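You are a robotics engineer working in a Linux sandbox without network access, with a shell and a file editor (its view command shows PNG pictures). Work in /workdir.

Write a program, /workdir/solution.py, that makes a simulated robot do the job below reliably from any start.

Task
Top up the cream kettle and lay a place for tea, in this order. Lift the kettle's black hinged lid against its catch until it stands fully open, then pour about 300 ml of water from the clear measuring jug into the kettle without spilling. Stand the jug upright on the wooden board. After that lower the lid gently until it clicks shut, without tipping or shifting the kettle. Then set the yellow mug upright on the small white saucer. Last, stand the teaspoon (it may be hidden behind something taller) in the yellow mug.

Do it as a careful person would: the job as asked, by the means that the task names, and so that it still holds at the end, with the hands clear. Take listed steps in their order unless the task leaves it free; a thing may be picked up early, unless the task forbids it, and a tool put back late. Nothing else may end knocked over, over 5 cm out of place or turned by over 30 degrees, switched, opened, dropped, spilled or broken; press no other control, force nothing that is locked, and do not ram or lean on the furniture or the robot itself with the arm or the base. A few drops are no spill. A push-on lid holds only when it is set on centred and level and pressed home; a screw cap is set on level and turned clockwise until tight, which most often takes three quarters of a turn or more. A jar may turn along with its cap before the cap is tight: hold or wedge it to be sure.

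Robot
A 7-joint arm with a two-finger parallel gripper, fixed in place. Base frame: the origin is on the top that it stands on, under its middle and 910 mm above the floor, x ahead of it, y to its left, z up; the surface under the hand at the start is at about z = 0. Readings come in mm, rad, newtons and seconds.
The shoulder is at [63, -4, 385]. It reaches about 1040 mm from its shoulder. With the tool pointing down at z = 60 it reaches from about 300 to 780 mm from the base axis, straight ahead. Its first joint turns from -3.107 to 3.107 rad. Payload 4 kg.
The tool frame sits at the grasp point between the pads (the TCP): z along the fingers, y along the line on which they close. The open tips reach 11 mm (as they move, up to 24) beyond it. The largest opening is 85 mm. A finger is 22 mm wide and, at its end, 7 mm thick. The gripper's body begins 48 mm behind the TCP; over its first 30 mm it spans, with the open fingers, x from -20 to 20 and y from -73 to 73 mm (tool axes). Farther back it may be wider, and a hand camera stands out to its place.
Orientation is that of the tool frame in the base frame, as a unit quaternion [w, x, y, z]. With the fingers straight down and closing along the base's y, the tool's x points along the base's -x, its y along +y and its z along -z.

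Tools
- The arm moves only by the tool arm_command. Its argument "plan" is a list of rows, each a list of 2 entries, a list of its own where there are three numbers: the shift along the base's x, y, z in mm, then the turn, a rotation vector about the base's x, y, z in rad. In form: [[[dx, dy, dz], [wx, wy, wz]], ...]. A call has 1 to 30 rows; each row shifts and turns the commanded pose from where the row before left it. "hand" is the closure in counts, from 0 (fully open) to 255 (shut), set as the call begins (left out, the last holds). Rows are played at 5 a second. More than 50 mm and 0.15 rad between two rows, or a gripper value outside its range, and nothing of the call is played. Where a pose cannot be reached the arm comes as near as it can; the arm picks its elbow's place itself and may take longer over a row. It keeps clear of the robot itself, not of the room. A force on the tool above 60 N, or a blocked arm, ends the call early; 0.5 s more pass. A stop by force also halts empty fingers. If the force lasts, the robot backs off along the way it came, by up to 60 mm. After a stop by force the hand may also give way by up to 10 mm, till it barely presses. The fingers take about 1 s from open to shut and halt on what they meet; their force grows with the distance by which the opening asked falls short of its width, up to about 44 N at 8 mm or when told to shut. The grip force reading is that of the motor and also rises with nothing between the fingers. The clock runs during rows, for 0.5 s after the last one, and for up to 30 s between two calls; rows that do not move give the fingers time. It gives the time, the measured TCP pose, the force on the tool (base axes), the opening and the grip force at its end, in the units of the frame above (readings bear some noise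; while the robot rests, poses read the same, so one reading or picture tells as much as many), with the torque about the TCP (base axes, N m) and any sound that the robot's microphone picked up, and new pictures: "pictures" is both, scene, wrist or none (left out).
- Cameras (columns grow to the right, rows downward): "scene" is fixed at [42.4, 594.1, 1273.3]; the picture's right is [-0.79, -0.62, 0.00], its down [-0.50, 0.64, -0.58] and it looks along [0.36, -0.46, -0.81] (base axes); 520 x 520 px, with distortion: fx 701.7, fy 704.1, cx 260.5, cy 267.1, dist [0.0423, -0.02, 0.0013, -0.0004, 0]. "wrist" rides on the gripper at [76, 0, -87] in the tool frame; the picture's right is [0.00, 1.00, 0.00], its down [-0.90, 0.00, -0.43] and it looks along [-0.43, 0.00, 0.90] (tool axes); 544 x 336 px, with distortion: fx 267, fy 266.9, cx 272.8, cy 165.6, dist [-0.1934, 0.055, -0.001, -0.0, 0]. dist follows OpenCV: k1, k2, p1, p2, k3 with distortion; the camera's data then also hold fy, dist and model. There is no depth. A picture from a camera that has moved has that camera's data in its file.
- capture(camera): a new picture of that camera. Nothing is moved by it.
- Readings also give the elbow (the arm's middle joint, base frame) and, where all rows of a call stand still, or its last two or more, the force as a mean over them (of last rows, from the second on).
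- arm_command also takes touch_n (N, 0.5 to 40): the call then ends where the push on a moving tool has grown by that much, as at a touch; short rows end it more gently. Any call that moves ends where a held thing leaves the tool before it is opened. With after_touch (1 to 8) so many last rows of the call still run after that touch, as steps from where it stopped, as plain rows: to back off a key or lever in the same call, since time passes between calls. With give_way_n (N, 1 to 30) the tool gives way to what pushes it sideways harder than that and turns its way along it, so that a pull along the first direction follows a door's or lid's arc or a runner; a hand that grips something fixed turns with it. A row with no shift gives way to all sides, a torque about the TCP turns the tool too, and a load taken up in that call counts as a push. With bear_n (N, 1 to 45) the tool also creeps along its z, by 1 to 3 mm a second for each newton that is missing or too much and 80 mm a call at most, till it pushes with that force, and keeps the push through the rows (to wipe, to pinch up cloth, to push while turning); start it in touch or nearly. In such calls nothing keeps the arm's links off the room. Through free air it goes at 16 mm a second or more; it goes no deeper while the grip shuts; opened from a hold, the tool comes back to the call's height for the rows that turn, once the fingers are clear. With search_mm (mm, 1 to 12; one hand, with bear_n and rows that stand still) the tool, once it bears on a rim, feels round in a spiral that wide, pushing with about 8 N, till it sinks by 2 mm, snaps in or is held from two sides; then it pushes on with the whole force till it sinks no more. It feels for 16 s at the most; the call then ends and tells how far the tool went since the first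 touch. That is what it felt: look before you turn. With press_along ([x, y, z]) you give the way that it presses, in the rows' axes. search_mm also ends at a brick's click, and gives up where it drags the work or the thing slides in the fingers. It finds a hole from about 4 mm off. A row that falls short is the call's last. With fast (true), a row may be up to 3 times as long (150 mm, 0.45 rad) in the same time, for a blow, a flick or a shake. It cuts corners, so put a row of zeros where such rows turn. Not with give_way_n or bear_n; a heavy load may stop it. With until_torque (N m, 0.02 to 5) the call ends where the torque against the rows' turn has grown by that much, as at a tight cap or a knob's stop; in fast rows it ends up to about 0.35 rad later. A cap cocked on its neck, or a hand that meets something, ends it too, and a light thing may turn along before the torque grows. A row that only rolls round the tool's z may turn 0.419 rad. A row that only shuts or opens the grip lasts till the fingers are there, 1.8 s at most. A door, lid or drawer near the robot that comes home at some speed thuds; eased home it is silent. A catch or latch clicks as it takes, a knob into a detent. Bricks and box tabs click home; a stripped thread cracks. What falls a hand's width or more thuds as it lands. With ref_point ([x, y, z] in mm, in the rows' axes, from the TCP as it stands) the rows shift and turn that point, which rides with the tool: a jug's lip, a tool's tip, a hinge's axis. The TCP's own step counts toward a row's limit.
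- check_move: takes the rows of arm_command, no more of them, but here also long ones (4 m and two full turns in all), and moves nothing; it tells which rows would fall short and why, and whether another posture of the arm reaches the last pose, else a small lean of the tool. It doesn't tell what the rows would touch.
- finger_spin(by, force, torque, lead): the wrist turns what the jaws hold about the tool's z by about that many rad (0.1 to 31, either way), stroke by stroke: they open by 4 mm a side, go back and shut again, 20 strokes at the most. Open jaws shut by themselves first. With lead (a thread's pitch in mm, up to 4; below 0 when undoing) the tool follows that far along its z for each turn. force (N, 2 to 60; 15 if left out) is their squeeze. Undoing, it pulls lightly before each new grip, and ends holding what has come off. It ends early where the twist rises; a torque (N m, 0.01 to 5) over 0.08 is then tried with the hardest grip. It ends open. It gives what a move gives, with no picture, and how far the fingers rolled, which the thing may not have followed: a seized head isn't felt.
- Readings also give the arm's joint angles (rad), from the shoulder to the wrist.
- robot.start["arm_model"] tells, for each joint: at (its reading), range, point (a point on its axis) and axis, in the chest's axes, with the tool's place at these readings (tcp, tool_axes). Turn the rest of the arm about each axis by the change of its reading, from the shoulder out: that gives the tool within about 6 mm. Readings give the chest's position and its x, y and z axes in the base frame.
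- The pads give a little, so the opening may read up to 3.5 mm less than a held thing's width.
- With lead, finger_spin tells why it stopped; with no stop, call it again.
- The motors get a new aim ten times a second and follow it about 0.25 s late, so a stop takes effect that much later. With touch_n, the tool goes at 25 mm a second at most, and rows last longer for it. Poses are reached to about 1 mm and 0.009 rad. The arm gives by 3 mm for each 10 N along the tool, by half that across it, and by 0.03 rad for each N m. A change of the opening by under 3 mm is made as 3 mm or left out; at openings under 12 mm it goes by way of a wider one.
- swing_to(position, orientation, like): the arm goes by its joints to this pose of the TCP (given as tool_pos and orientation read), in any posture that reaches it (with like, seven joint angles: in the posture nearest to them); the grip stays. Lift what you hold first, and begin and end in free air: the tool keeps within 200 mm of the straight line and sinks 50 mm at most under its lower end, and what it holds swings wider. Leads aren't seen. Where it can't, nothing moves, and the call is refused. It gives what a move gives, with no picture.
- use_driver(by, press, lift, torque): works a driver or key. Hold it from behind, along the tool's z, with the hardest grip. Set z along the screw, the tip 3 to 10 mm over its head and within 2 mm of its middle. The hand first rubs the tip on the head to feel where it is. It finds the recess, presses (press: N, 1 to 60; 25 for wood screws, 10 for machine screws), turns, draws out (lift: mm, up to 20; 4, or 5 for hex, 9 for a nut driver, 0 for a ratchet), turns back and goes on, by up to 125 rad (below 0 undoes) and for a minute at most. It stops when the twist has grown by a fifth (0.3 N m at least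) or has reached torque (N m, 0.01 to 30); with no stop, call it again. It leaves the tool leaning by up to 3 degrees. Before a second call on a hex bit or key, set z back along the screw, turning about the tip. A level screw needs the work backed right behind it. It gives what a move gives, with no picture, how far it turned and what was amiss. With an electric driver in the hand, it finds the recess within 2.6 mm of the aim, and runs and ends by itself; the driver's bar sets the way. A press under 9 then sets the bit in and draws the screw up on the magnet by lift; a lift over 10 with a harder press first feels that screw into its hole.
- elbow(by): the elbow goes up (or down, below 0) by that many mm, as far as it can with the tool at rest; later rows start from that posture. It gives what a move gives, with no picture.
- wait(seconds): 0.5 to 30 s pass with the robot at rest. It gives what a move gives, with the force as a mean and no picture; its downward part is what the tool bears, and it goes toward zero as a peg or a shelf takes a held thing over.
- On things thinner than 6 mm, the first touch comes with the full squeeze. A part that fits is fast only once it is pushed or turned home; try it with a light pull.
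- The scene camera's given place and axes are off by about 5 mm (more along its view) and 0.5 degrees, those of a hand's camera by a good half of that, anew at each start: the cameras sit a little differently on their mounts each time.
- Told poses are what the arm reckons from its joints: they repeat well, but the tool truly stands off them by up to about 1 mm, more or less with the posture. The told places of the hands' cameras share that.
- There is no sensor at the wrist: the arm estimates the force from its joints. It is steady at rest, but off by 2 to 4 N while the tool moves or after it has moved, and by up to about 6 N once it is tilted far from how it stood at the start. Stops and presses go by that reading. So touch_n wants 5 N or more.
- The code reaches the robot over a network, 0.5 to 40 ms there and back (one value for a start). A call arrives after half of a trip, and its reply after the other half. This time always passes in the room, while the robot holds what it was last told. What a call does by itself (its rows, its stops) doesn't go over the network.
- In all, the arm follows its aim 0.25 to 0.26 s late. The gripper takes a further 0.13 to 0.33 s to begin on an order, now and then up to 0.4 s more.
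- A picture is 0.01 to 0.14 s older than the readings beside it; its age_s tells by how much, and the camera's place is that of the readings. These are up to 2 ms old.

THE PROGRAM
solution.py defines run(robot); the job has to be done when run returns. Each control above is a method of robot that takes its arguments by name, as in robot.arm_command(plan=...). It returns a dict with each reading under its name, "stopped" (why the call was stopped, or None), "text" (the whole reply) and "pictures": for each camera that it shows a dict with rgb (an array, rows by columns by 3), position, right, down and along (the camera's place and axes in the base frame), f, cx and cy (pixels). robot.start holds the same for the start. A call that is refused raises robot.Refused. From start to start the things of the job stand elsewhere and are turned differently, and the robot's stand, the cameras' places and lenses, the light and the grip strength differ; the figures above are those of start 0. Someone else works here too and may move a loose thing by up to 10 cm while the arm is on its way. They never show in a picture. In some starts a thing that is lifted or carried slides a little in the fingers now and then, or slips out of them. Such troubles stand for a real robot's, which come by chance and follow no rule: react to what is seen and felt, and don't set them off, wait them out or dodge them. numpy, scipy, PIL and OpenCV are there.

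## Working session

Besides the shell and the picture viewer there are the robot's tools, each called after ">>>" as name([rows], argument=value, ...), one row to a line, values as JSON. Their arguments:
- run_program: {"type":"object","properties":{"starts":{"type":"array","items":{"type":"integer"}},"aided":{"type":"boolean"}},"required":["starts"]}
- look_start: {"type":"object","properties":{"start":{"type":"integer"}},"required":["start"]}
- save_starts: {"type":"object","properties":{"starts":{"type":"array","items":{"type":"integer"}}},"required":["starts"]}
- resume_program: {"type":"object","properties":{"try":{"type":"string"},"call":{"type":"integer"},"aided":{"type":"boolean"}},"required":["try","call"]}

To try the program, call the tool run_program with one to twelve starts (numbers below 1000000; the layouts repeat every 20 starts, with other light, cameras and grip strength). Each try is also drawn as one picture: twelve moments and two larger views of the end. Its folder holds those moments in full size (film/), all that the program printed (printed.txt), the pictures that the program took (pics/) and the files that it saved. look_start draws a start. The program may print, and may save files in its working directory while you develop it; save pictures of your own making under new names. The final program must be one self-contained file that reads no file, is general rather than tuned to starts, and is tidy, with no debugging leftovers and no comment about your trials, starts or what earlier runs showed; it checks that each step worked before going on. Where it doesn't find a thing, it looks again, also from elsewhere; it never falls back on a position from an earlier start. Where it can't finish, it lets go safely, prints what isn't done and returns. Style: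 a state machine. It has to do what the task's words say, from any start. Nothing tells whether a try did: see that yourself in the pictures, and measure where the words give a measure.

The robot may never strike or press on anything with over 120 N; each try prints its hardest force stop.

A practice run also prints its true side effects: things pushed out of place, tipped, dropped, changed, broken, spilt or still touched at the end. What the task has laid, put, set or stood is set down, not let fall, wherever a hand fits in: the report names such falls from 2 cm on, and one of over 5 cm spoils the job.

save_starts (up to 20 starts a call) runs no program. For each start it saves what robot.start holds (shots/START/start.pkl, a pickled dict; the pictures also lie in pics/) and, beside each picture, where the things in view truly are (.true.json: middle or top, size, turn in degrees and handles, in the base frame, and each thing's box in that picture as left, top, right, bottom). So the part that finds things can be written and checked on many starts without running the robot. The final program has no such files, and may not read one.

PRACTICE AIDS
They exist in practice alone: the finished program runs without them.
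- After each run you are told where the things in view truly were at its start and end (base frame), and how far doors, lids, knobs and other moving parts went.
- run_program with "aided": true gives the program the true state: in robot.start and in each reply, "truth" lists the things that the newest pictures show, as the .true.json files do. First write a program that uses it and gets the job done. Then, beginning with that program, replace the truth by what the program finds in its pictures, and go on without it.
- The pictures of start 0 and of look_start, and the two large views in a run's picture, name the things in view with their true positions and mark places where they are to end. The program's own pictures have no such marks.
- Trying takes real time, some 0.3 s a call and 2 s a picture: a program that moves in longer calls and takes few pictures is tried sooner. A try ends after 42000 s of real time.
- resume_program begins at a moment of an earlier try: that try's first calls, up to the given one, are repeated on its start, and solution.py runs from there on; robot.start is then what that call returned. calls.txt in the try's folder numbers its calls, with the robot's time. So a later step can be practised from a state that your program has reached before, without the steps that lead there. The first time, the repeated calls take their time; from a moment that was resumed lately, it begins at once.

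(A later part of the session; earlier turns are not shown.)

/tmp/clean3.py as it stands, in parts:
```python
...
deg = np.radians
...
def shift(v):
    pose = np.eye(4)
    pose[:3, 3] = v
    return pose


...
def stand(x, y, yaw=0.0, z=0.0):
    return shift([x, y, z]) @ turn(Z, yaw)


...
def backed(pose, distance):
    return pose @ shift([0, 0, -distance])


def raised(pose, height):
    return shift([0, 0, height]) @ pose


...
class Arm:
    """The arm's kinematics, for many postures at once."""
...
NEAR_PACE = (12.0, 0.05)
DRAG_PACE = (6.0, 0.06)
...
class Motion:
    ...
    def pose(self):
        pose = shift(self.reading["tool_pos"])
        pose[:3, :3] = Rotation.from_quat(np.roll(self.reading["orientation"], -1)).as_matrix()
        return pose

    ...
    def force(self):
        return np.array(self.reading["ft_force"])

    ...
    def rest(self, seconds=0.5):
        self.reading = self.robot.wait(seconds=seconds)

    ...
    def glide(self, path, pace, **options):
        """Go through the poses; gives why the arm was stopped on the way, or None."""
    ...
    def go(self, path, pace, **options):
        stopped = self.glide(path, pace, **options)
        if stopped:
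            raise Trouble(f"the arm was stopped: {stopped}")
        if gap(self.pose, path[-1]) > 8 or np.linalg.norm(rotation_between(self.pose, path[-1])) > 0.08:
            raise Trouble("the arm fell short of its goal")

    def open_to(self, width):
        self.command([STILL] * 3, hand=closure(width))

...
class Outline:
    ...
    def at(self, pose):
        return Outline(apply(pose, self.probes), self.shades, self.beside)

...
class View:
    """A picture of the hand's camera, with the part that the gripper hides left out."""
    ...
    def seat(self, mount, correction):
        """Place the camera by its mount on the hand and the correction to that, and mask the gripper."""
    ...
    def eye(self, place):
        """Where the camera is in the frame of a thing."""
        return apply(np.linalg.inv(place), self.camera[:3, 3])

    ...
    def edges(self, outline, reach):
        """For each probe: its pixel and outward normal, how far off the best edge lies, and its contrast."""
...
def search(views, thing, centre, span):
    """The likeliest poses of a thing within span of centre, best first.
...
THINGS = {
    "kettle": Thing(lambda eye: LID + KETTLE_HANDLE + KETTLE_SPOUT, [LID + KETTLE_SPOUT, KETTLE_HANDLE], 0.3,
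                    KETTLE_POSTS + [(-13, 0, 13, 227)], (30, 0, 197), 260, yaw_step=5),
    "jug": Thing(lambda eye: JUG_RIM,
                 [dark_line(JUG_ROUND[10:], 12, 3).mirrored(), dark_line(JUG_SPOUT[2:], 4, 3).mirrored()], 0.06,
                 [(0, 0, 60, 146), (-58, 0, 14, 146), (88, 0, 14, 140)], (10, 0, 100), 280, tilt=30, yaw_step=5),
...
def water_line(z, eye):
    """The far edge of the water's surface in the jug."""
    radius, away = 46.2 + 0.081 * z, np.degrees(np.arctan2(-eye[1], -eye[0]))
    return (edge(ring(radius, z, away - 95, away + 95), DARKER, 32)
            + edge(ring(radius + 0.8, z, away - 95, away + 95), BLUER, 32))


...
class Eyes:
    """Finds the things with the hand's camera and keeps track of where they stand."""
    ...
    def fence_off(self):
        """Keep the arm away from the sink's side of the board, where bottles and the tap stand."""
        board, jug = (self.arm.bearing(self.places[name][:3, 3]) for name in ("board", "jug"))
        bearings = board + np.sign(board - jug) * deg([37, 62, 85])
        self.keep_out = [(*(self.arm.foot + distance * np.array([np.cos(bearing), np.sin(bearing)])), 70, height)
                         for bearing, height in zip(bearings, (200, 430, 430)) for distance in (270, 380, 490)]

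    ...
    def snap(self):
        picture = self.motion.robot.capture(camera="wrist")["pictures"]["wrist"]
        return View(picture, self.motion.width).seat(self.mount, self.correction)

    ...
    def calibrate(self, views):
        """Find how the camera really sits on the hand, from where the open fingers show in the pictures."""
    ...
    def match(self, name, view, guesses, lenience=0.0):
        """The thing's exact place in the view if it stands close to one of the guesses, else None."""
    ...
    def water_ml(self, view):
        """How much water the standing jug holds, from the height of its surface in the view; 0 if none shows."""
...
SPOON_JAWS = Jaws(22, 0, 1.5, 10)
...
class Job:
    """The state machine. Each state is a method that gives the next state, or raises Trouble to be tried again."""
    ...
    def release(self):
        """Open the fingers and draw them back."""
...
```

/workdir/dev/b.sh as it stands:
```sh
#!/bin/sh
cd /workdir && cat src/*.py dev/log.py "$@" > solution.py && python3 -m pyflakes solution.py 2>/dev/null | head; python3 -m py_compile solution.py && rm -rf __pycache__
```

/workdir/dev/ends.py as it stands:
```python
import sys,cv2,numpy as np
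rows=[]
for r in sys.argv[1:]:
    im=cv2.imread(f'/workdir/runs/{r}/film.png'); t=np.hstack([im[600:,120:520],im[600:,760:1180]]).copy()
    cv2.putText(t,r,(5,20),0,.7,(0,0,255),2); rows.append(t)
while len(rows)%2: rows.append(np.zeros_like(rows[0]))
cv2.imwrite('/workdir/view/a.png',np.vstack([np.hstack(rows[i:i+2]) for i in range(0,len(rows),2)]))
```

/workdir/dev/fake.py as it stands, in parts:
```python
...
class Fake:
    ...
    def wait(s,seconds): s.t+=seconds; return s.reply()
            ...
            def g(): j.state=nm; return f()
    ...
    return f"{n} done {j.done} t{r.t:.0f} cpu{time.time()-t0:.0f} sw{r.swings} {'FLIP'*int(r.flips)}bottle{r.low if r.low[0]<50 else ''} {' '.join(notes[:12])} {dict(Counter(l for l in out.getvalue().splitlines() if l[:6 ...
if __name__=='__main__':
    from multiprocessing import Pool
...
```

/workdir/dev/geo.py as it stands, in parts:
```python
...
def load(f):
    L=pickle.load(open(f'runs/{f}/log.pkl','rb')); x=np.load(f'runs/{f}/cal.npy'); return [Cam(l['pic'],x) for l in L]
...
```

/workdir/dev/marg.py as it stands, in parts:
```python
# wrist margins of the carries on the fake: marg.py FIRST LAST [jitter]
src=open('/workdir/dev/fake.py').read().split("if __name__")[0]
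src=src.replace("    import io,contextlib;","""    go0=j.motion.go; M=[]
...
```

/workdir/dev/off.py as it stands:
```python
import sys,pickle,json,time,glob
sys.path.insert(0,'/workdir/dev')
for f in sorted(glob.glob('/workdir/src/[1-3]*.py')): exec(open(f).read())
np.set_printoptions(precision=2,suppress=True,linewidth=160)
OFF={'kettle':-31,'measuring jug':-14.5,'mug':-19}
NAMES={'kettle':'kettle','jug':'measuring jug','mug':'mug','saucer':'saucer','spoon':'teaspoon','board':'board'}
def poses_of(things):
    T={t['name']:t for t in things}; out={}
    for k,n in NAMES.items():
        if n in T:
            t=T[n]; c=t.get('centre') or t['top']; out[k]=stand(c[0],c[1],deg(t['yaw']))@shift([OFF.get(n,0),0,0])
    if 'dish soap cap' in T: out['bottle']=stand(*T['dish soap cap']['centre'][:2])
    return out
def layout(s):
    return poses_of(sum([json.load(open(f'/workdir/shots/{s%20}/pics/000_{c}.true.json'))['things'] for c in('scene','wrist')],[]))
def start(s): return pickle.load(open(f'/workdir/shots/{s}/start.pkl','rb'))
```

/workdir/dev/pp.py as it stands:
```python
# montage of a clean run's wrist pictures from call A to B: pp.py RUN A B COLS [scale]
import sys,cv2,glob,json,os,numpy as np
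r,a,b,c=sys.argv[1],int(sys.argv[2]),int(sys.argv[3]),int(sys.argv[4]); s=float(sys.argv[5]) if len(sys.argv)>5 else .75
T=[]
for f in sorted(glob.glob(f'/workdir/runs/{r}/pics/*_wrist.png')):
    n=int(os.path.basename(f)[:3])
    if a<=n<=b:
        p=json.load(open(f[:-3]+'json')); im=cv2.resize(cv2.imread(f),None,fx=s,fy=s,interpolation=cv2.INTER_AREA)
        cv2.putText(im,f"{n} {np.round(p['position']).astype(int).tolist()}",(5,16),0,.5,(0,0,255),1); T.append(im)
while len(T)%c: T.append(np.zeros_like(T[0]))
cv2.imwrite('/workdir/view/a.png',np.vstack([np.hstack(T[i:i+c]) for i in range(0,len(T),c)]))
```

View /workdir/view/a.png

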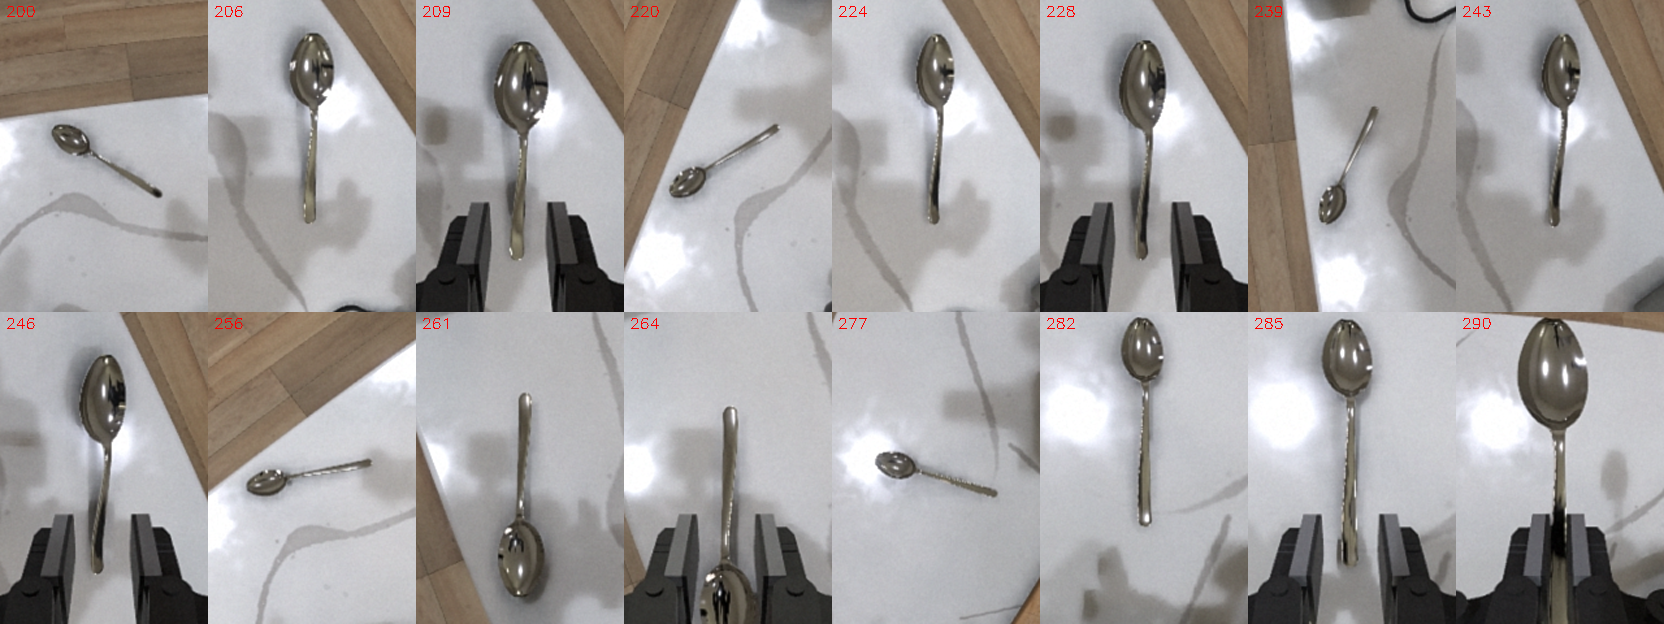

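```bash
cd /workdir; export OMP_NUM_THREADS=1 OPENBLAS_NUM_THREADS=1; python3 dev/pp.py 031_start97 221 349 5 .6; awk '$1>=192 {printf "%s:%s:%s ", $1,$2,substr($4,1,5)}' runs/031_start97/calls.txt
```

```text
192:394.7:arm_c 193:394.7:captu 194:397.6:arm_c 195:399.3:arm_c 196:401.6:arm_c 197:403.1:wait 198:404.8:arm_c 199:407.1:arm_c 200:409.2:arm_c 201:409.4:check 202:415.9:arm_c 203:415.9:captu 204:417.0:check 205:423.5:arm_c 206:425.2:arm_c 207:425.2:captu 208:427.4:arm_c 209:429.5:arm_c 210:429.5:captu 211:432.4:arm_c 212:434.1:arm_c 213:439.5:arm_c 214:441.0:wait 215:442.8:arm_c 216:445.1:arm_c 217:447.2:arm_c 218:447.3:check 219:451.8:arm_c 220:451.8:captu 221:453.4:check 222:459.2:arm_c 223:459.2:captu 224:461.2:arm_c 225:463.2:arm_c 226:463.2:captu 227:466.2:arm_c 228:467.7:arm_c 229:474.2:arm_c 230:476.7:arm_c 231:478.2:arm_c 232:480.6:arm_c 233:482.6:arm_c 234:482.9:check 235:487.6:arm_c 236:487.6:captu 237:490.4:arm_c 238:494.0:swing 239:496.7:arm_c 240:496.7:captu 241:498.9:arm_c 242:500.9:arm_c 243:500.9:captu 244:503.9:arm_c 245:505.6:arm_c 246:506.9:arm_c 247:510.8:arm_c 248:510.8:captu 249:511.2:check 250:512.3:arm_c 251:513.8:wait 252:515.5:arm_c 253:517.8:arm_c 254:519.9:arm_c 255:520.1:check 256:526.7:arm_c 257:527.6:arm_c 258:527.6:captu 259:527.9:check 260:529.6:arm_c 261:529.6:captu 262:531.5:check 263:535.4:arm_c 264:535.4:captu 265:537.6:arm_c 266:539.6:arm_c 267:539.6:captu 268:542.6:arm_c 269:544.3:arm_c 270:550.8:arm_c 271:557.1:arm_c 272:559.0:arm_c 273:561.3:arm_c 274:563.4:arm_c 275:563.6:check 276:568.5:arm_c 277:568.5:captu 278:571.6:arm_c 279:576.0:swing 280:578.3:arm_c 281:578.4:captu 282:580.5:arm_c 283:582.6:arm_c 284:582.6:captu 285:585.5:arm_c 286:587.2:arm_c 287:588.4:arm_c 288:592.3:arm_c 289:592.3:captu 290:592.6:check 291:599.1:arm_c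 292:599.1:captu 293:599.3:check 294:605.8:arm_c 295:606.9:arm_c 296:606.9:captu 297:615.3:arm_c 298:618.0:arm_c 299:619.7:arm_c 300:622.0:arm_c 301:624.1:arm_c 302:624.2:check 303:630.9:arm_c 304:632.4:arm_c 305:632.4:captu 
```

View /workdir/view/a.png

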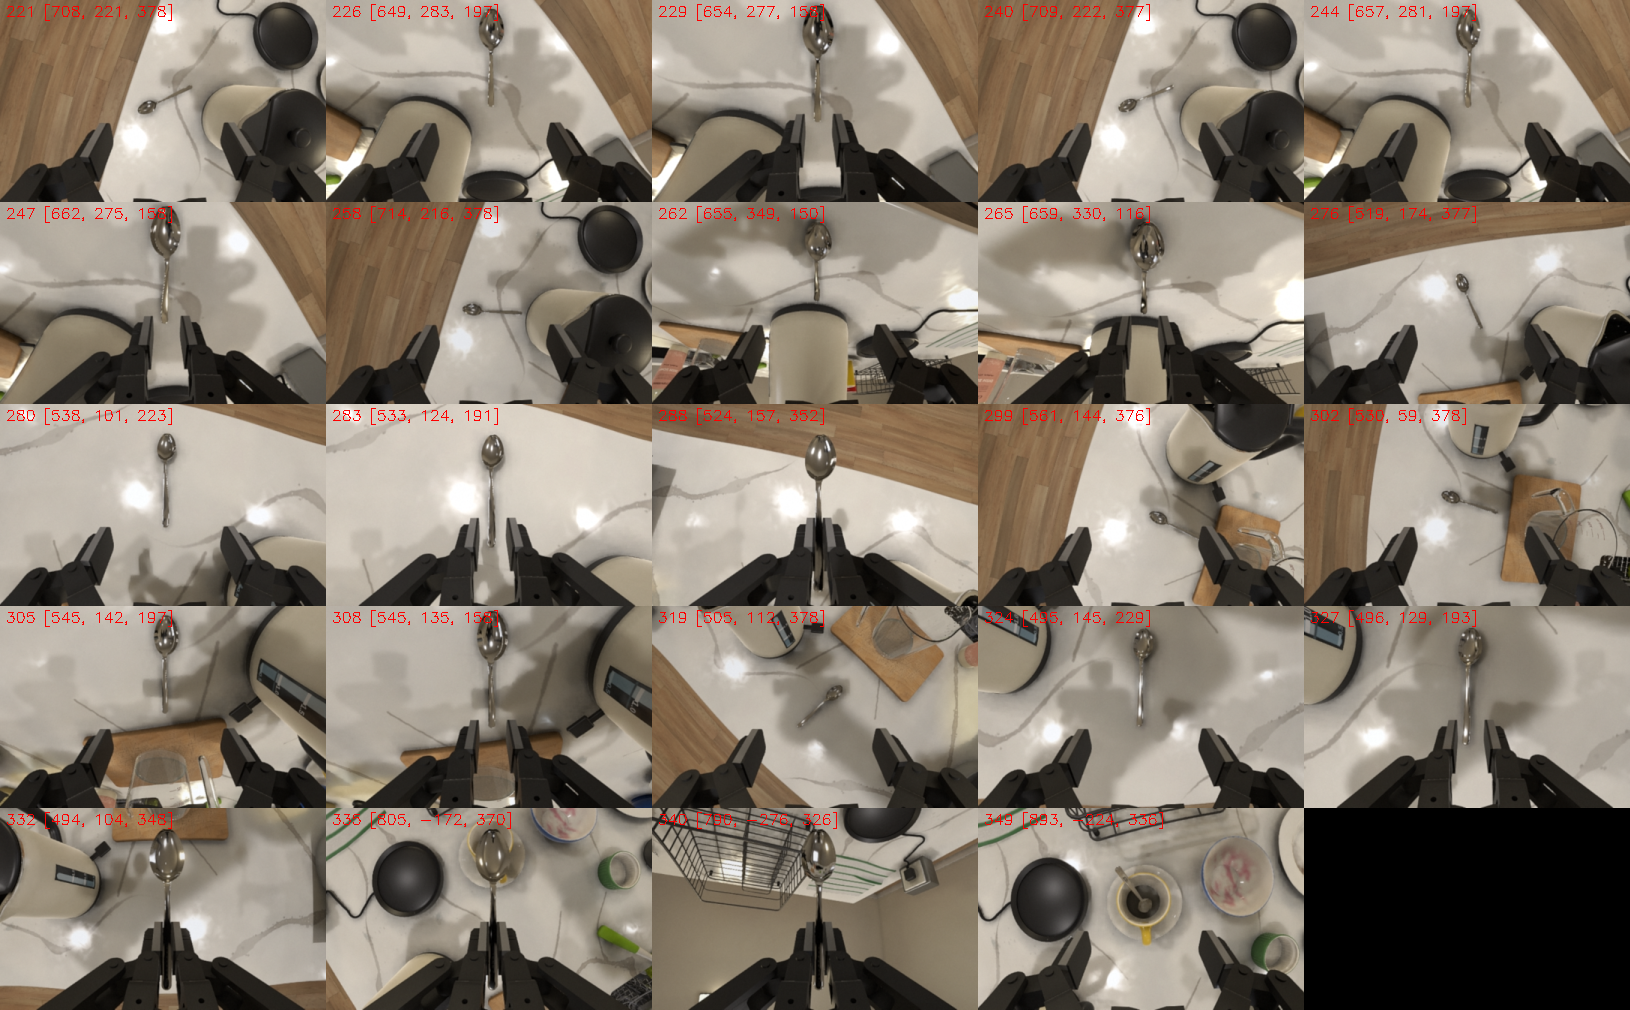

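```bash
cd /workdir; export OMP_NUM_THREADS=1 OPENBLAS_NUM_THREADS=1
python3 - <<'E'
import pickle,glob
for f in sorted(glob.glob('runs/0[12]*/calls.pkl')):
    C=pickle.load(open(f,'rb')); o=[]
    for a,b in zip(C,C[1:]):
        if 'grasp:spoon/open_to' in b['tag'] and b['width']<15: o.append(('T' if 'turn_round' in b['tag'] else 'L',b['width'],round(b['tool_pos'][2],1),round(a['ft_force'][2]),round(b['ft_force'][2])))
    if o: print(f.split('/')[1],o)
E
cat > dev/x7.py <<'E'
def SETUP(job, robot):
    e, m = job.eyes, job.motion
    def P(x, y, yaw, z=0): return stand(x, y, deg(yaw), z)
    e.places = dict(kettle=P(660, 21, 90), jug=P(416.7, 161, -151), mug=P(843, -189, 74, 6), saucer=P(842, -187, 98), spoon=P(753, 296, 141), board=P(420, -64, 179))
    e.fence_off(); job.jug_home = e.places['jug']; e.places['jug'] = P(417, -60, 177, 14); job.done = 5
    def show(t): print(t, m.pose[:3, 3].round(1), m.pose[:3, 2].round(2), 'w', m.width, m.reading['grasp_force'], 'F', m.force.round(1))
    def first():
        show('first')
        m.go([backed(m.pose, -60)], NEAR_PACE, touch_n=12); show('down'); e.snap()
        m.open_to(0); show('shut'); e.snap(); m.rest(1); show('rest')
        print(m.glide([raised(m.pose, 25)], DRAG_PACE)); show('up'); e.snap()
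        print(m.glide([raised(m.pose, -25)], DRAG_PACE)); job.jaws = SPOON_JAWS; job.release(); e.snap()
        return None
    job.take_stock = first
_init = Eyes.__init__
def _i(s, motion):
    if 'wrist' not in motion.reading.get('pictures', {}) or 'tool_pos' not in motion.reading:
        motion.reading = dict(motion.robot.r.wait(seconds=0.5), pictures=motion.robot.r.capture(camera='wrist')['pictures'])
    _init(s, motion)
Eyes.__init__ = _i
_ai = Arm.__init__
Arm.__init__ = lambda s, st: _ai(s, st if 'arm_model' in st else pickle.load(open('/workdir/shots/9/start.pkl', 'rb')))
E
sh dev/b.sh dev/x7.py
```

```text
015_start0 [('T', 7.6, 27.0, 1, 1), ('L', 7.2, 26.7, -2, 0)]
015_start12 [('T', 7.2, 28.4, 1, 0), ('L', 7.6, 27.4, -1, -1)]
016_start23 [('T', 7.6, 27.5, 2, 2), ('L', 7.6, 26.2, 3, 3)]
017_start41 [('T', 7.8, 27.7, 0, 0), ('L', 7.8, 27.3, 0, 0)]
017_start43 [('T', 7.6, 26.6, 2, 1), ('L', 7.6, 26.9, 2, 2)]
017_start47 [('T', 7.6, 26.9, 1, 0), ('L', 7.6, 26.4, -3, -3)]
018_start40 [('T', 7.6, 26.8, 2, 2), ('L', 7.6, 26.0, 1, 1)]
018_start42 [('L', 0.0, 26.8, 2, 1), ('L', 7.5, 27.9, 1, 1)]
018_start52 [('T', 7.3, 28.0, -1, -1), ('L', 7.6, 26.3, 0, 0), ('L', 7.6, 27.1, 0, 0)]
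018_start54 [('T', 7.6, 27.8, 0, 0), ('L', 7.6, 27.0, -1, -1)]
018_start55 [('T', 7.6, 27.3, -1, -1), ('L', 0.0, 27.2, -1, -1), ('L', 7.6, 27.3, -2, -2)]
018_start71 [('T', 7.6, 26.7, 3, 3), ('L', 7.6, 26.7, 4, 4)]
019_start44 [('T', 7.6, 26.7, -1, 0), ('L', 7.6, 27.7, -1, -1)]
019_start45 [('L', 7.0, 25.8, 0, 0)]
019_start46 [('L', 7.8, 26.7, -1, -1)]
019_start48 [('T', 7.6, 26.8, 0, -1), ('L', 7.6, 26.7, -2, -2)]
019_start49 [('T', 0.0, 37.6, 1, 2), ('T', 5.9, 30.4, 0, 0), ('L', 7.0, 26.3, 1, 1)]
019_start62 [('L', 7.7, 28.1, -1, 0)]
020_start53 [('L', 7.6, 27.6, 0, 1)]
020_start56 [('T', 7.5, 26.7, 0, 0), ('L', 7.5, 27.4, -1, -1)]
020_start57 [('T', 7.6, 26.3, 1, 1), ('L', 7.3, 27.0, 2, 2)]
020_start58 [('L', 7.5, 27.0, -1, -1)]
021_start59 [('T', 7.6, 27.0, 3, 3), ('L', 7.6, 27.0, 0, 0)]
023_start60 [('T', 7.1, 27.7, -2, -2), ('L', 7.6, 26.6, 0, 0)]
023_start61 [('T', 7.6, 27.7, 4, 3), ('L', 7.6, 26.9, 3, 4)]
023_start63 [('T', 7.7, 27.1, 2, 2), ('L', 7.7, 27.7, 0, 0)]
023_start64 [('T', 7.4, 26.6, -2, -2), ('L', 0.0, 26.5, -1, -1), ('L', 7.0, 26.2, -3, -2)]
023_start65 [('L', 7.6, 27.3, 0, 0)]
023_start66 [('L', 7.7, 26.0, 2, 2)]
023_start70 [('T', 7.7, 27.1, -1, -1), ('L', 7.7, 27.4, 0, 0)]
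023_start79 [('T', 7.6, 28.9, 3, 2), ('L', 7.6, 28.1, 4, 3)]
025_start77 [('T', 0.0, 26.9, 2, 0), ('T', 2.9, 27.3, 1, 1), ('L', 7.7, 27.3, 2, 2)]
```

>>> resume_program(try="031_start109", call=209)

```text
start 109: the program ran to its end; ended at 463 s after 14 calls; force stops 0; side effects: none; picture: runs/032_start109/film.png
truly, at the start (base frame, mm): kettle lid middle [659.0, 23.0, 199.0], turned to -0.0 degrees (shut 0.0, open 82.0); measuring jug middle [404.0, 154.0, 73.0], turned -151.0 degrees; kettle middle [660.0, 51.0, 98.0], turned 90.0 degrees; board top [420.0, -64.0, 14.0], turned 179.0 degrees; mug middle [672.0, -148.0, 48.0], turned 123.0 degrees; saucer top [842.0, -187.0, 6.0], turned 98.0 degrees; teaspoon middle [753.0, 296.0, 7.0], turned 141.0 degrees; dish soap cap middle [243.0, -224.0, 183.0], turned -110.0 degrees; dish soap bottle middle [243.0, -224.0, 95.0], turned -110.0 degrees; tap spout middle [2.0, -312.0, 310.0], turned to 0.0 degrees (shut 0.0, open -55.0)
truly, at the end (base frame, mm): kettle lid middle [659.0, 24.0, 199.0], turned to -0.0 degrees (shut 0.0, open 82.0); measuring jug middle [403.0, -59.0, 87.0], turned 177.0 degrees; kettle middle [660.0, 52.0, 98.0], turned 90.0 degrees; mug middle [848.0, -171.0, 54.0], turned 74.0 degrees; teaspoon middle [764.0, 314.0, 7.0], turned 160.0 degrees; kettle switch middle [756.0, 76.0, 22.0], turned to 0.0 degrees (shut 0.0, open 14.0); kettle base cord middle [956.0, 196.0, 6.0]; kettle plug middle [1020.0, 267.0, 58.0], turned 0.0 degrees; kettle base middle [912.0, 20.0, 12.0], turned 0.0 degrees
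truly, parts that move: kettle lid turns from 0 (shut) to 82 (open) degrees: -0 at the start, -0 to 81.9 on the way, -0 at the end; tap spout turns from 0 (shut) to -55 (open) degrees: 0 at the start, 0 to 0 on the way, 0 at the end; tap lever turns from 0 (shut) to 40 (open) degrees: 0 at the start, 0 to 0 on the way, 0 at the end; kettle switch turns from 0 (shut) to 14 (open) degrees: -0 at the start, -0 to -0 on the way, 0 at the end; tap temperature dial turns from 0 (shut) to 60 (open) degrees: 0 at the start, 0 to 0 on the way, 0 at the end
first [737.5 282.6  87.4] [ 0.17  0.3  -0.94] w 22.0 0.0 F [0.6 0.8 1.2]
down [748.1 300.5  30.9] [ 0.17  0.3  -0.94] w 22.0 0.0 F [1.2 0.7 1.5]
shut [750.  300.9  35.1] [ 0.17  0.3  -0.94] w 0.0 12.8 F [1.4 0.7 6.3]
rest [750.  300.9  35.1] [ 0.17  0.3  -0.94] w 0.0 13.5 F [1.4 0.7 6.3]
stopped in row 3: the held thing left the tool; the commanded pose is now the measured one
up [747.9 300.5  42.1] [ 0.17  0.3  -0.94] w 0.0 18.1 F [0.4 1.2 1.8]
None
glance []
done 5 t 463.3 ml [] lid []
```

```bash
cd /workdir; export OMP_NUM_THREADS=1 OPENBLAS_NUM_THREADS=1; cat src/*.py > solution.py; python3 - <<'E'
import cv2,numpy as np,glob
T=[cv2.resize(cv2.imread(f)[0:336,170:380],None,fx=1.5,fy=1.5,interpolation=cv2.INTER_CUBIC) for f in sorted(glob.glob('runs/032_start109/pics/*wrist.png'))[-5:]]
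cv2.imwrite('view/a.png',np.hstack(T))
E
```

```text
(no output)
```

View /workdir/view/a.png

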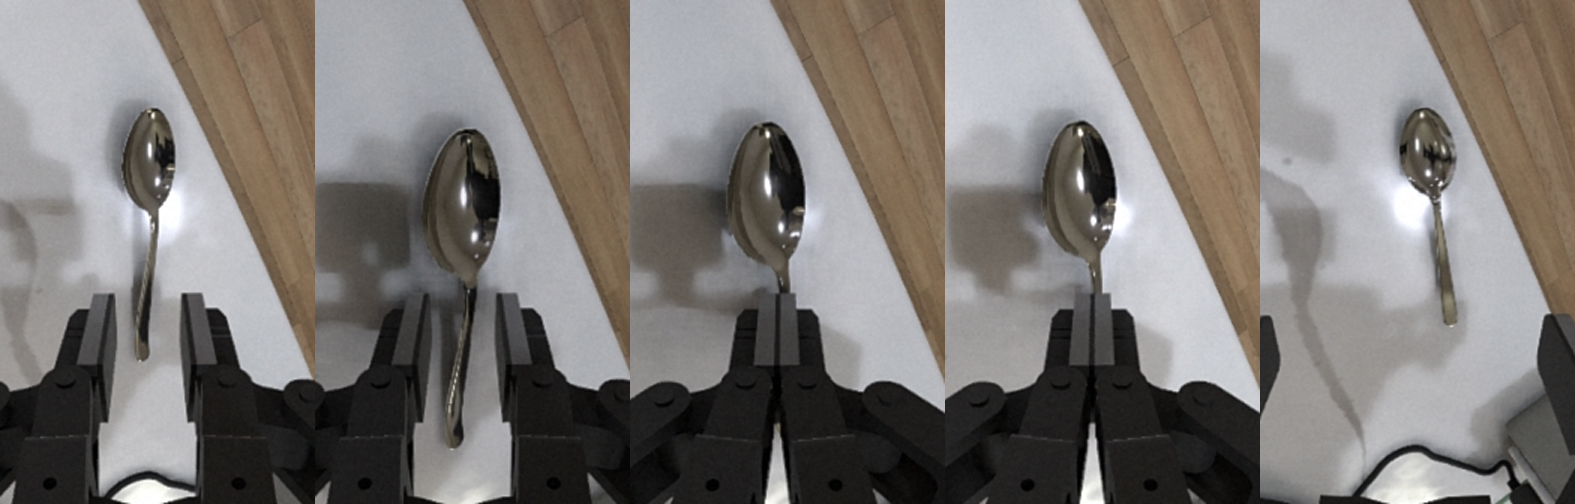

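```bash
cd /workdir; export OMP_NUM_THREADS=1 OPENBLAS_NUM_THREADS=1
python3 - <<'E'
s=open('dev/x7.py').read()
s=s.replace("""        print(m.glide([raised(m.pose, 25)], DRAG_PACE)); show('up'); e.snap()
""","""        print(m.glide([raised(m.pose, 25)], DRAG_PACE)); show('up'); e.snap()
        print(m.glide([shift([-60, 0, 0]) @ m.pose], DRAG_PACE)); show('aside'); e.snap()
""")
open('dev/x7.py','w').write(s)
E
sh dev/b.sh dev/x7.py
```

```text
(no output)
```

>>> resume_program(try="031_start97", call=192)

```text
start 97: the program ran to its end; ended at 412 s after 16 calls; force stops 0; side effects: none; picture: runs/033_start97/film.png
truly, at the start (base frame, mm): kettle lid middle [715.0, 46.0, 199.0], turned to -0.0 degrees (shut 0.0, open 82.0); measuring jug middle [483.0, 149.0, 73.0], turned -64.0 degrees; kettle middle [719.0, 18.0, 98.0], turned -81.0 degrees; board top [480.0, -130.0, 14.0], turned 0.0 degrees; mug middle [700.0, -225.0, 48.0], turned -169.0 degrees; saucer top [900.0, -230.0, 6.0], turned 0.0 degrees; teaspoon middle [708.0, 219.0, 7.0], turned 133.0 degrees; mug yellow top [718.0, -222.0, 7.0], turned -169.0 degrees; dish soap cap middle [293.0, -274.0, 183.0], turned -110.0 degrees; wooden board middle [480.0, -130.0, 7.0], turned 0.0 degrees
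truly, at the end (base frame, mm): kettle lid middle [715.0, 46.0, 199.0], turned to -0.0 degrees (shut 0.0, open 82.0); measuring jug middle [495.0, -122.0, 87.0], turned 32.0 degrees; kettle middle [718.0, 19.0, 98.0], turned -82.0 degrees; mug middle [885.0, -224.0, 54.0], turned 169.0 degrees; saucer top [900.0, -230.0, 6.0], turned 0.0 degrees; teaspoon middle [714.0, 225.0, 7.0], turned 143.0 degrees; mug yellow top [902.0, -228.0, 13.0], turned 169.0 degrees; kettle switch middle [627.0, -19.0, 22.0], turned to 0.0 degrees (shut 0.0, open 14.0); kettle base cord middle [1006.0, 146.0, 6.0]; kettle base middle [962.0, -30.0, 12.0], turned 0.0 degrees; kettle plug middle [1070.0, 217.0, 58.0], turned 0.0 degrees; wooden board middle [480.0, -130.0, 7.0], turned 0.0 degrees
truly, parts that move: kettle lid turns from 0 (shut) to 82 (open) degrees: -0 at the start, -0 to 82 on the way, -0 at the end; tap spout turns from 0 (shut) to -55 (open) degrees: 0 at the start, 0 to 0 on the way, 0 at the end; kettle switch turns from 0 (shut) to 14 (open) degrees: -0 at the start, -0 to -0 on the way, 0 at the end; tap lever turns from 0 (shut) to 40 (open) degrees: 0 at the start, 0 to 0 on the way, 0 at the end; tap temperature dial turns from 0 (shut) to 60 (open) degrees: 0 at the start, 0 to 0 on the way, 0 at the end
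first [715.7 211.6  86.5] [ 0.12 -0.12 -0.99] w 22.4 0.0 F [-0.2  0.6  0.6]
down [722.5 204.2  26.7] [ 0.12 -0.12 -0.99] w 22.4 0.0 F [ 1.4  1.1 -1.5]
shut [722.6 204.2  26.8] [ 0.12 -0.12 -0.99] w 7.6 28.2 F [ 1.5  0.9 -1.5]
rest [722.6 204.3  26.8] [ 0.12 -0.12 -0.99] w 7.6 27.4 F [ 1.2  0.9 -1.1]
None
up [722.4 205.1  52.1] [ 0.12 -0.12 -0.99] w 7.6 27.7 F [0.3 0.9 0.4]
stopped in row 5: the held thing left the tool; the commanded pose is now the measured one
aside [698.8 204.9  52.3] [ 0.12 -0.12 -0.99] w 0.0 20.3 F [ 0.7  2.1 -2. ]
None
glance []
done 5 t 412.4 ml [] lid []
```

```bash
cd /workdir; export OMP_NUM_THREADS=1 OPENBLAS_NUM_THREADS=1; cat src/*.py > solution.py; ls runs/031_start115/pics | grep wrist.png | tr '\n' ' ' | sed 's/_wrist.png//g'; python3 dev/pp.py 031_start115 62 92 3 1; cat src/36_shapes.py | sed -n 1,148p | grep -n -A14 "def water_line"; cat dev/gauge.py | head -40
```

```text
000 005 008 012 016 020 024 045 050 054 057 077 081 090 096 099 105 109 112 115 121 126 129 132 136 139 141 144 148 157 161 165 170 173 191 194 197 202 205 211 214 217 226 230 233 236 247 252 255 260 265 269 279 142:def water_line(z, eye):
143-    """The far edge of the water's surface in the jug."""
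144-    radius, away = 46.2 + 0.081 * z, np.degrees(np.arctan2(-eye[1], -eye[0]))
145-    return (edge(ring(radius, z, away - 95, away + 95), DARKER, 32)
146-            + edge(ring(radius + 0.8, z, away - 95, away + 95), BLUER, 32))
147-
148-
# profile along the kettle's gauge. usage: gauge.py runs...
exec(open('/workdir/dev/lg.py').read())
ZS=np.arange(22,112,.2)
def profile(v,P):
    a,z=np.meshgrid(deg(-107)+np.arange(-6,18,.5)/70,ZS); r=np.interp(z,[10,197],[77,58])
    uv=v.project(apply(P,np.stack([r*np.cos(a),r*np.sin(a),z],-1))).astype(np.float32)
    im=cv2.remap(np.ascontiguousarray(v.picture['rgb']).astype(np.float32),uv[...,0],uv[...,1],cv2.INTER_CUBIC)
    col=ndimage.uniform_filter1d((im[...,2]-.6*im[...,0])[100:350].mean(0),12); j=int(np.clip(np.argmax(col),4,43))
    return im[:,j-4:j+4].mean(1),v.shows(uv)[20:300,j].mean()
rows=[]
for run in sys.argv[1:]:
    k=0; best={}
    for l in logs(run):
        if 'tip' in l['tag']: k=l['n']//12
        if 'kettle' not in l['places']: continue
        P=l['poses'].get('kettle',l['places']['kettle']); v=l['view']; d=v.eye(P)-apply(turn(Z,deg(-101)),[70,0,60]); c=unit(d)@apply(turn(Z,deg(-101)),[1,0,.1]); q=c/np.linalg.norm(d)*267
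        if c>.3:
            p,s=profile(v,P)
            if s>.95: best.setdefault(k,[]).append((q,l['n'],p))
    for k,b in best.items():
        for q,n,p in sorted(b,key=lambda x:-x[0])[:2]: rows.append((f"{run[4:]}:{n} {q:.2f}px/mm",p))
ims=[]
for t,p in rows[:16]:
    im=np.full((150,900,3),255,np.uint8)
    for z in range(25,112,5): cv2.line(im,((z-22)*10,0),((z-22)*10,150),(200,200,200) if z%10 else (120,120,120),1); cv2.putText(im,str(z),((z-22)*10-8,148),0,.35,(0,0,0),1)
    for ch,colr in ((0,(0,0,255)),(2,(255,0,0))): cv2.polylines(im,[np.c_[(ZS-22)*10,140-135*p[:,ch]/p.max()].astype(np.int32)],False,colr,1,cv2.LINE_AA)
    cv2.putText(im,t,(560,125),0,.5,(0,100,0),1); ims.append(im)
print(len(rows)); mont(ims,2,'view/a.png')
```

View /workdir/view/a.png

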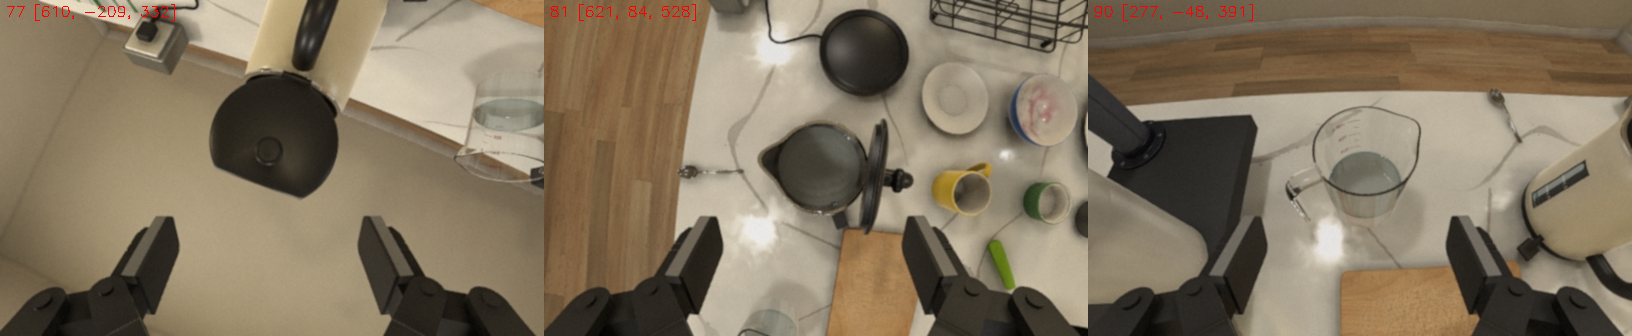

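```bash
cd /workdir; export OMP_NUM_THREADS=1 OPENBLAS_NUM_THREADS=1; cat > dev/wat.py <<'E'
# replay of the water measure on the pictures of clean runs -> /tmp/wat.pkl
exec(open('/workdir/dev/fake.py').read().split("if __name__")[0])
import json,os
from PIL import Image
def pic(f):
    p=json.load(open(f[:-3]+'json')); p['rgb']=np.array(Image.open(f).convert('RGB')); return p
out=[]
for d in sorted(glob.glob('runs/026_start*')+glob.glob('runs/031_start*')+sum((glob.glob(f'runs/{a}') for a in sys.argv[1:]),[])):
    n=int(d.split('start')[1]); F=sorted(glob.glob(d+'/pics/*_wrist.png'))
    e=Job(Fake(start(n%20))).eyes; T=layout(n)
    e.calibrate([View(pic(f),85.1).seat(e.mount,np.eye(4)) for f in F[:6]])
    e.places={'board':T['board']}; th=THINGS['jug']
    for f in F[8:]:
        p=pic(f); al=np.array(p['along']); pos=np.array(p['position'])
        aim=pos+al*(pos[2]-th.middle[2])/max(-al[2],1e-3); dist=np.linalg.norm(aim-pos)
        if not (th.distance*.93<dist<th.distance*2.2) or -al[2]<.55: continue
        if min(np.linalg.norm((aim-T[k][:3,3])[:2]) for k in('jug','board'))>110: continue
        v=View(p,85.1).seat(e.mount,e.correction); P=e.match('jug',v,search([v],th,np.r_[aim[:2],0],60))
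        if P is None or np.linalg.norm((P[:3,3]-aim)[:2])>45: continue
        out.append((d[5:],os.path.basename(f)[:3],p,e.mount,e.correction,P))
pickle.dump(out,open('/tmp/wat.pkl','wb')); print(len(out))
E
python3 dev/wat.py; cat > dev/wat2.py <<'E'
exec(open('/workdir/dev/fake.py').read().split("if __name__")[0])
e=Job(Fake(start(0))).eyes
for r,n,p,mo,co,P in pickle.load(open('/tmp/wat.pkl','rb')):
    v=View(p,85.1).seat(mo,co); e.places['jug']=P
    def parts(z):
        _,_,o,c=v.edges(water_line(z,v.eye(P)).at(P),2); g=(c>.04)&(np.abs(o)<1); return g[:32].mean(),g[32:].mean(),np.nanmedian(c[:32]),np.nanmedian(c[32:]),np.median(o[:32]),np.median(o[32:])
    S=np.array([sum(parts(z)[:2])/2 for z in range(8,90)]); z=8+S.argmax(); rest=S[np.abs(np.arange(8,90)-z)>6].max()
    print(r[4:],n,int(P[2,3]),'z',z,'share %.2f other %.2f'%(S.max(),rest),np.round(parts(z),2),'ml',round(e.water_ml(v)))
E
python3 dev/wat2.py 2>&1 | grep -v Warn
```

```text
60
start80 080 0 z 55 share 1.00 other 0.11 [1.   1.   0.21 0.06 0.74 0.17] ml 413
start80 105 0 z 57 share 0.83 other 0.09 [ 0.97  0.69  0.29  0.05 -0.29 -0.05] ml 410
start80 154 14 z 25 share 0.77 other 0.19 [ 0.69  0.84  0.12  0.11  0.25 -0.25] ml 122
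start81 070 0 z 56 share 0.83 other 0.11 [ 1.    0.66  0.26  0.05 -0.17 -0.32] ml 402
start81 096 0 z 54 share 0.83 other 0.09 [0.97 0.69 0.26 0.04 0.44 0.37] ml 402
start83 069 0 z 52 share 0.88 other 0.16 [0.94 0.81 0.2  0.05 0.7  0.32] ml 390
start83 096 0 z 52 share 0.89 other 0.14 [ 1.    0.78  0.23  0.05  0.54 -0.  ] ml 383
start83 154 14 z 20 share 0.83 other 0.17 [ 0.88  0.78  0.16  0.08 -0.26 -0.19] ml 72
start84 069 0 z 55 share 0.88 other 0.09 [ 0.97  0.78  0.28  0.05  0.28 -0.13] ml 404
start84 093 0 z 54 share 0.77 other 0.09 [1.   0.53 0.29 0.04 0.21 0.16] ml 396
start85 069 0 z 53 share 0.70 other 0.06 [ 1.    0.41  0.23  0.03 -0.24 -0.08] ml 376
start85 094 0 z 53 share 0.66 other 0.06 [ 0.97  0.34  0.24  0.03 -0.17  0.1 ] ml 380
start86 069 0 z 53 share 0.88 other 0.09 [ 0.94  0.81  0.18  0.05  0.03 -0.2 ] ml 381
start86 131 14 z 17 share 0.77 other 0.19 [0.84 0.69 0.14 0.08 0.27 0.12] ml 62
start86 135 14 z 15 share 0.64 other 0.61 [ 1.    0.28  0.27  0.    0.77 -1.88] ml 73
start87 071 0 z 53 share 0.91 other 0.06 [1.   0.81 0.26 0.05 0.51 0.24] ml 393
start87 096 0 z 53 share 0.91 other 0.06 [1.   0.81 0.26 0.05 0.23 0.13] ml 388
start88 069 0 z 55 share 0.98 other 0.14 [1.   0.97 0.21 0.06 0.7  0.21] ml 414
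start88 095 0 z 56 share 0.91 other 0.06 [1.   0.81 0.3  0.05 0.34 0.23] ml 416
start89 070 0 z 54 share 0.95 other 0.11 [ 0.94  0.97  0.17  0.06  0.19 -0.57] ml 393
start90 070 0 z 55 share 0.69 other 0.11 [ 0.94  0.44  0.35  0.04 -0.4  -0.1 ] ml 392
start90 096 0 z 54 share 0.64 other 0.05 [ 1.    0.28  0.34  0.04 -0.28  0.03] ml 387
start90 146 14 z 21 share 0.83 other 0.19 [ 0.88  0.78  0.1   0.09  0.01 -0.55] ml 80
start95 090 0 z 54 share 0.72 other 0.08 [ 0.97  0.47  0.25  0.04 -0.07 -0.05] ml 390
start95 100 0 z 53 share 0.83 other 0.12 [0.94 0.72 0.24 0.05 0.47 0.23] ml 390
start95 122 0 z 53 share 0.73 other 0.09 [0.94 0.53 0.26 0.04 0.29 0.3 ] ml 390
start95 171 14 z 20 share 0.83 other 0.14 [ 0.91  0.75  0.13  0.08  0.03 -0.15] ml 75
start99 070 0 z 55 share 0.86 other 0.08 [ 0.97  0.75  0.28  0.05  0.11 -0.02] ml 400
start102 070 0 z 54 share 0.94 other 0.08 [ 0.94  0.94  0.27  0.05  0.13 -0.29] ml 391
start102 123 14 z 20 share 0.77 other 0.20 [ 0.84  0.69  0.12  0.11 -0.06 -0.33] ml 73
start104 069 0 z 55 share 0.91 other 0.11 [0.94 0.88 0.31 0.05 0.37 0.02] ml 405
start104 093 0 z 54 share 0.84 other 0.11 [1.   0.69 0.3  0.05 0.28 0.15] ml 397
start106 069 0 z 56 share 0.86 other 0.06 [ 0.94  0.78  0.15  0.05  0.07 -0.25] ml 408
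start106 130 14 z 24 share 0.78 other 0.20 [ 0.81  0.75  0.09  0.11  0.5  -0.31] ml 121
start106 134 14 z 28 share 0.61 other 0.45 [ 0.97  0.25  0.18  0.04 -0.36  0.68] ml 135
start108 069 0 z 54 share 0.94 other 0.17 [ 0.94  0.94  0.17  0.07  0.14 -0.33] ml 393
start108 095 0 z 53 share 0.97 other 0.14 [1.   0.94 0.17 0.06 0.65 0.15] ml 395
start109 071 0 z 55 share 0.92 other 0.09 [1.   0.84 0.23 0.06 0.64 0.08] ml 412
start109 130 14 z 24 share 0.86 other 0.19 [ 0.88  0.84  0.15  0.1  -0.17 -0.25] ml 108
start111 073 0 z 55 share 0.67 other 0.14 [0.59 0.75 0.17 0.06 0.11 0.08] ml 403
start111 086 0 z 55 share 0.77 other 0.14 [ 0.97  0.56  0.27  0.05  0.16 -0.01] ml 402
start111 098 0 z 55 share 0.67 other 0.12 [ 0.62  0.72  0.17  0.06 -0.05 -0.14] ml 399
start111 121 0 z 53 share 0.80 other 0.22 [1.   0.59 0.27 0.04 0.69 0.33] ml 403
start111 171 14 z 22 share 0.89 other 0.11 [ 0.94  0.84  0.14  0.1   0.08 -0.33] ml 93
start113 070 0 z 53 share 0.70 other 0.09 [0.69 0.72 0.23 0.05 0.19 0.48] ml 393
start113 094 0 z 54 share 0.62 other 0.11 [ 0.56  0.69  0.18  0.06 -0.22 -0.18] ml 390
start113 153 14 z 28 share 0.86 other 0.58 [ 0.97  0.75  0.21  0.05 -0.49  0.42] ml 131
start115 090 0 z 56 share 0.48 other 0.08 [0.94 0.03 0.23 0.03 0.4  0.49] ml 0
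start115 099 0 z 56 share 0.55 other 0.08 [0.94 0.16 0.24 0.04 0.56 0.4 ] ml 418
start115 109 0 z 56 share 0.56 other 0.08 [0.94 0.19 0.23 0.03 0.54 0.2 ] ml 418
start116 070 0 z 53 share 0.73 other 0.09 [0.97 0.5  0.25 0.04 0.85 0.47] ml 398
start116 095 0 z 55 share 0.86 other 0.08 [0.97 0.75 0.2  0.04 0.24 0.02] ml 403
start116 153 14 z 22 share 0.83 other 0.14 [ 0.84  0.81  0.13  0.08  0.41 -0.14] ml 101
start118 069 0 z 53 share 0.75 other 0.11 [ 0.94  0.56  0.25  0.04  0.13 -0.32] ml 386
start118 092 0 z 54 share 0.86 other 0.12 [ 1.    0.72  0.27  0.04 -0.17 -0.52] ml 385
start92 069 0 z 52 share 0.84 other 0.05 [ 0.97  0.72  0.28  0.05 -0.05 -0.08] ml 371
start92 094 0 z 52 share 1.00 other 0.09 [ 1.    1.    0.19  0.06  0.36 -0.25] ml 380
start92 142 14 z 15 share 0.84 other 0.22 [0.84 0.84 0.11 0.09 0.55 0.5 ] ml 56
start97 069 0 z 55 share 0.91 other 0.22 [ 0.97  0.84  0.18  0.05  0.41 -0.1 ] ml 404
start97 096 0 z 55 share 0.91 other 0.11 [ 1.    0.81  0.2   0.05  0.08 -0.24] ml 400
```

```bash
cd /workdir; export OMP_NUM_THREADS=1 OPENBLAS_NUM_THREADS=1; cat > /tmp/w3.py <<'E'
exec(open('/workdir/dev/fake.py').read().split("if __name__")[0])
R={}
for r,n,p,mo,co,P in pickle.load(open('/tmp/wat.pkl','rb')):
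    v=View(p,85.1).seat(mo,co); E=[v.edges(water_line(z,v.eye(P)).at(P),2)[2:] for z in range(8,90)]
    for tb in (.04,.025,.02,.015,.01):
        S=np.array([np.mean((c>np.repeat([.04,tb],32))&(np.abs(o)<1)) for o,c in E]); z=8+S.argmax()
        R.setdefault(tb,[]).append((r[9:]+':'+n,int(P[2,3]),z,S.max(),S[np.abs(np.arange(8,90)-z)>6].max()))
for tb,L in R.items():
    for h in (0,14):
        l=[x for x in L if x[1]==h]; print(tb,h,'least',[(x[0],int(x[2]),round(float(x[3]),2)) for x in sorted(l,key=lambda x:x[3])[:3]],'other',[(x[0],round(float(x[4]),2)) for x in sorted(l,key=lambda x:-x[4])[:4]],'zchg',max(abs(a[2]-b[2]) for a,b in zip(L,R[.04]) if a[1]==h))
E
python3 /tmp/w3.py 2>&1 | grep -v Warn; python3 - <<'E'
import cv2,numpy as np
cv2.imwrite('view/a.png',np.hstack([cv2.resize(cv2.imread(f'runs/{r}/pics/{n}_wrist.png')[60:270,160:390],None,fx=1.7,fy=1.7,interpolation=cv2.INTER_CUBIC) for r,n in (('031_start113','153'),('031_start106','130'),('031_start106','134'),('026_start86','135'))]))
E
ls runs/031_start113/pics | grep wrist.png | tr '\n' ' ' | sed 's/_wrist.png//g'
```

```text
0.04 0 least [('115:090', 56, 0.48), ('115:099', 56, 0.55), ('115:109', 56, 0.56)] other [('111:121', 0.22), ('97:069', 0.22), ('108:069', 0.17), ('83:069', 0.16)] zchg 0
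0.04 14 least [('106:134', 28, 0.61), ('86:135', 15, 0.64), ('80:154', 25, 0.77)] other [('86:135', 0.61), ('113:153', 0.58), ('106:134', 0.45), ('92:142', 0.22)] zchg 0
0.025 0 least [('111:073', 55, 0.67), ('111:098', 55, 0.69), ('113:094', 54, 0.7)] other [('88:095', 0.23), ('109:071', 0.23), ('81:070', 0.22), ('81:096', 0.22)] zchg 4
0.025 14 least [('86:135', 24, 0.73), ('80:154', 25, 0.77), ('102:123', 20, 0.78)] other [('113:153', 0.66), ('86:135', 0.64), ('106:134', 0.45), ('106:130', 0.22)] zchg 9
0.02 0 least [('113:094', 54, 0.7), ('111:073', 57, 0.72), ('111:098', 56, 0.72)] other [('109:071', 0.38), ('88:095', 0.31), ('81:096', 0.27), ('111:086', 0.25)] zchg 4
0.02 14 least [('80:154', 25, 0.77), ('86:131', 17, 0.8), ('86:135', 26, 0.8)] other [('86:135', 0.69), ('113:153', 0.66), ('106:134', 0.47), ('92:142', 0.23)] zchg 11
0.015 0 least [('113:094', 54, 0.7), ('111:073', 57, 0.72), ('111:098', 56, 0.72)] other [('109:071', 0.39), ('88:095', 0.31), ('81:096', 0.27), ('87:071', 0.25)] zchg 4
0.015 14 least [('80:154', 25, 0.77), ('86:135', 26, 0.8), ('86:131', 17, 0.81)] other [('86:135', 0.69), ('113:153', 0.66), ('106:134', 0.47), ('106:130', 0.23)] zchg 11
0.01 0 least [('113:094', 54, 0.7), ('111:073', 57, 0.72), ('111:098', 56, 0.72)] other [('109:071', 0.39), ('88:095', 0.31), ('81:096', 0.3), ('87:071', 0.28)] zchg 4
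0.01 14 least [('80:154', 25, 0.77), ('86:135', 26, 0.8), ('86:131', 17, 0.81)] other [('86:135', 0.69), ('113:153', 0.66), ('106:134', 0.47), ('80:154', 0.23)] zchg 11
000 005 009 012 016 019 023 028 033 036 040 060 065 070 074 077 089 094 099 102 108 112 116 119 123 126 128 131 136 140 149 153 156 159 163 182 185 188 193 196 201 205 208 217 220 225 228 233 238 242 251 
```

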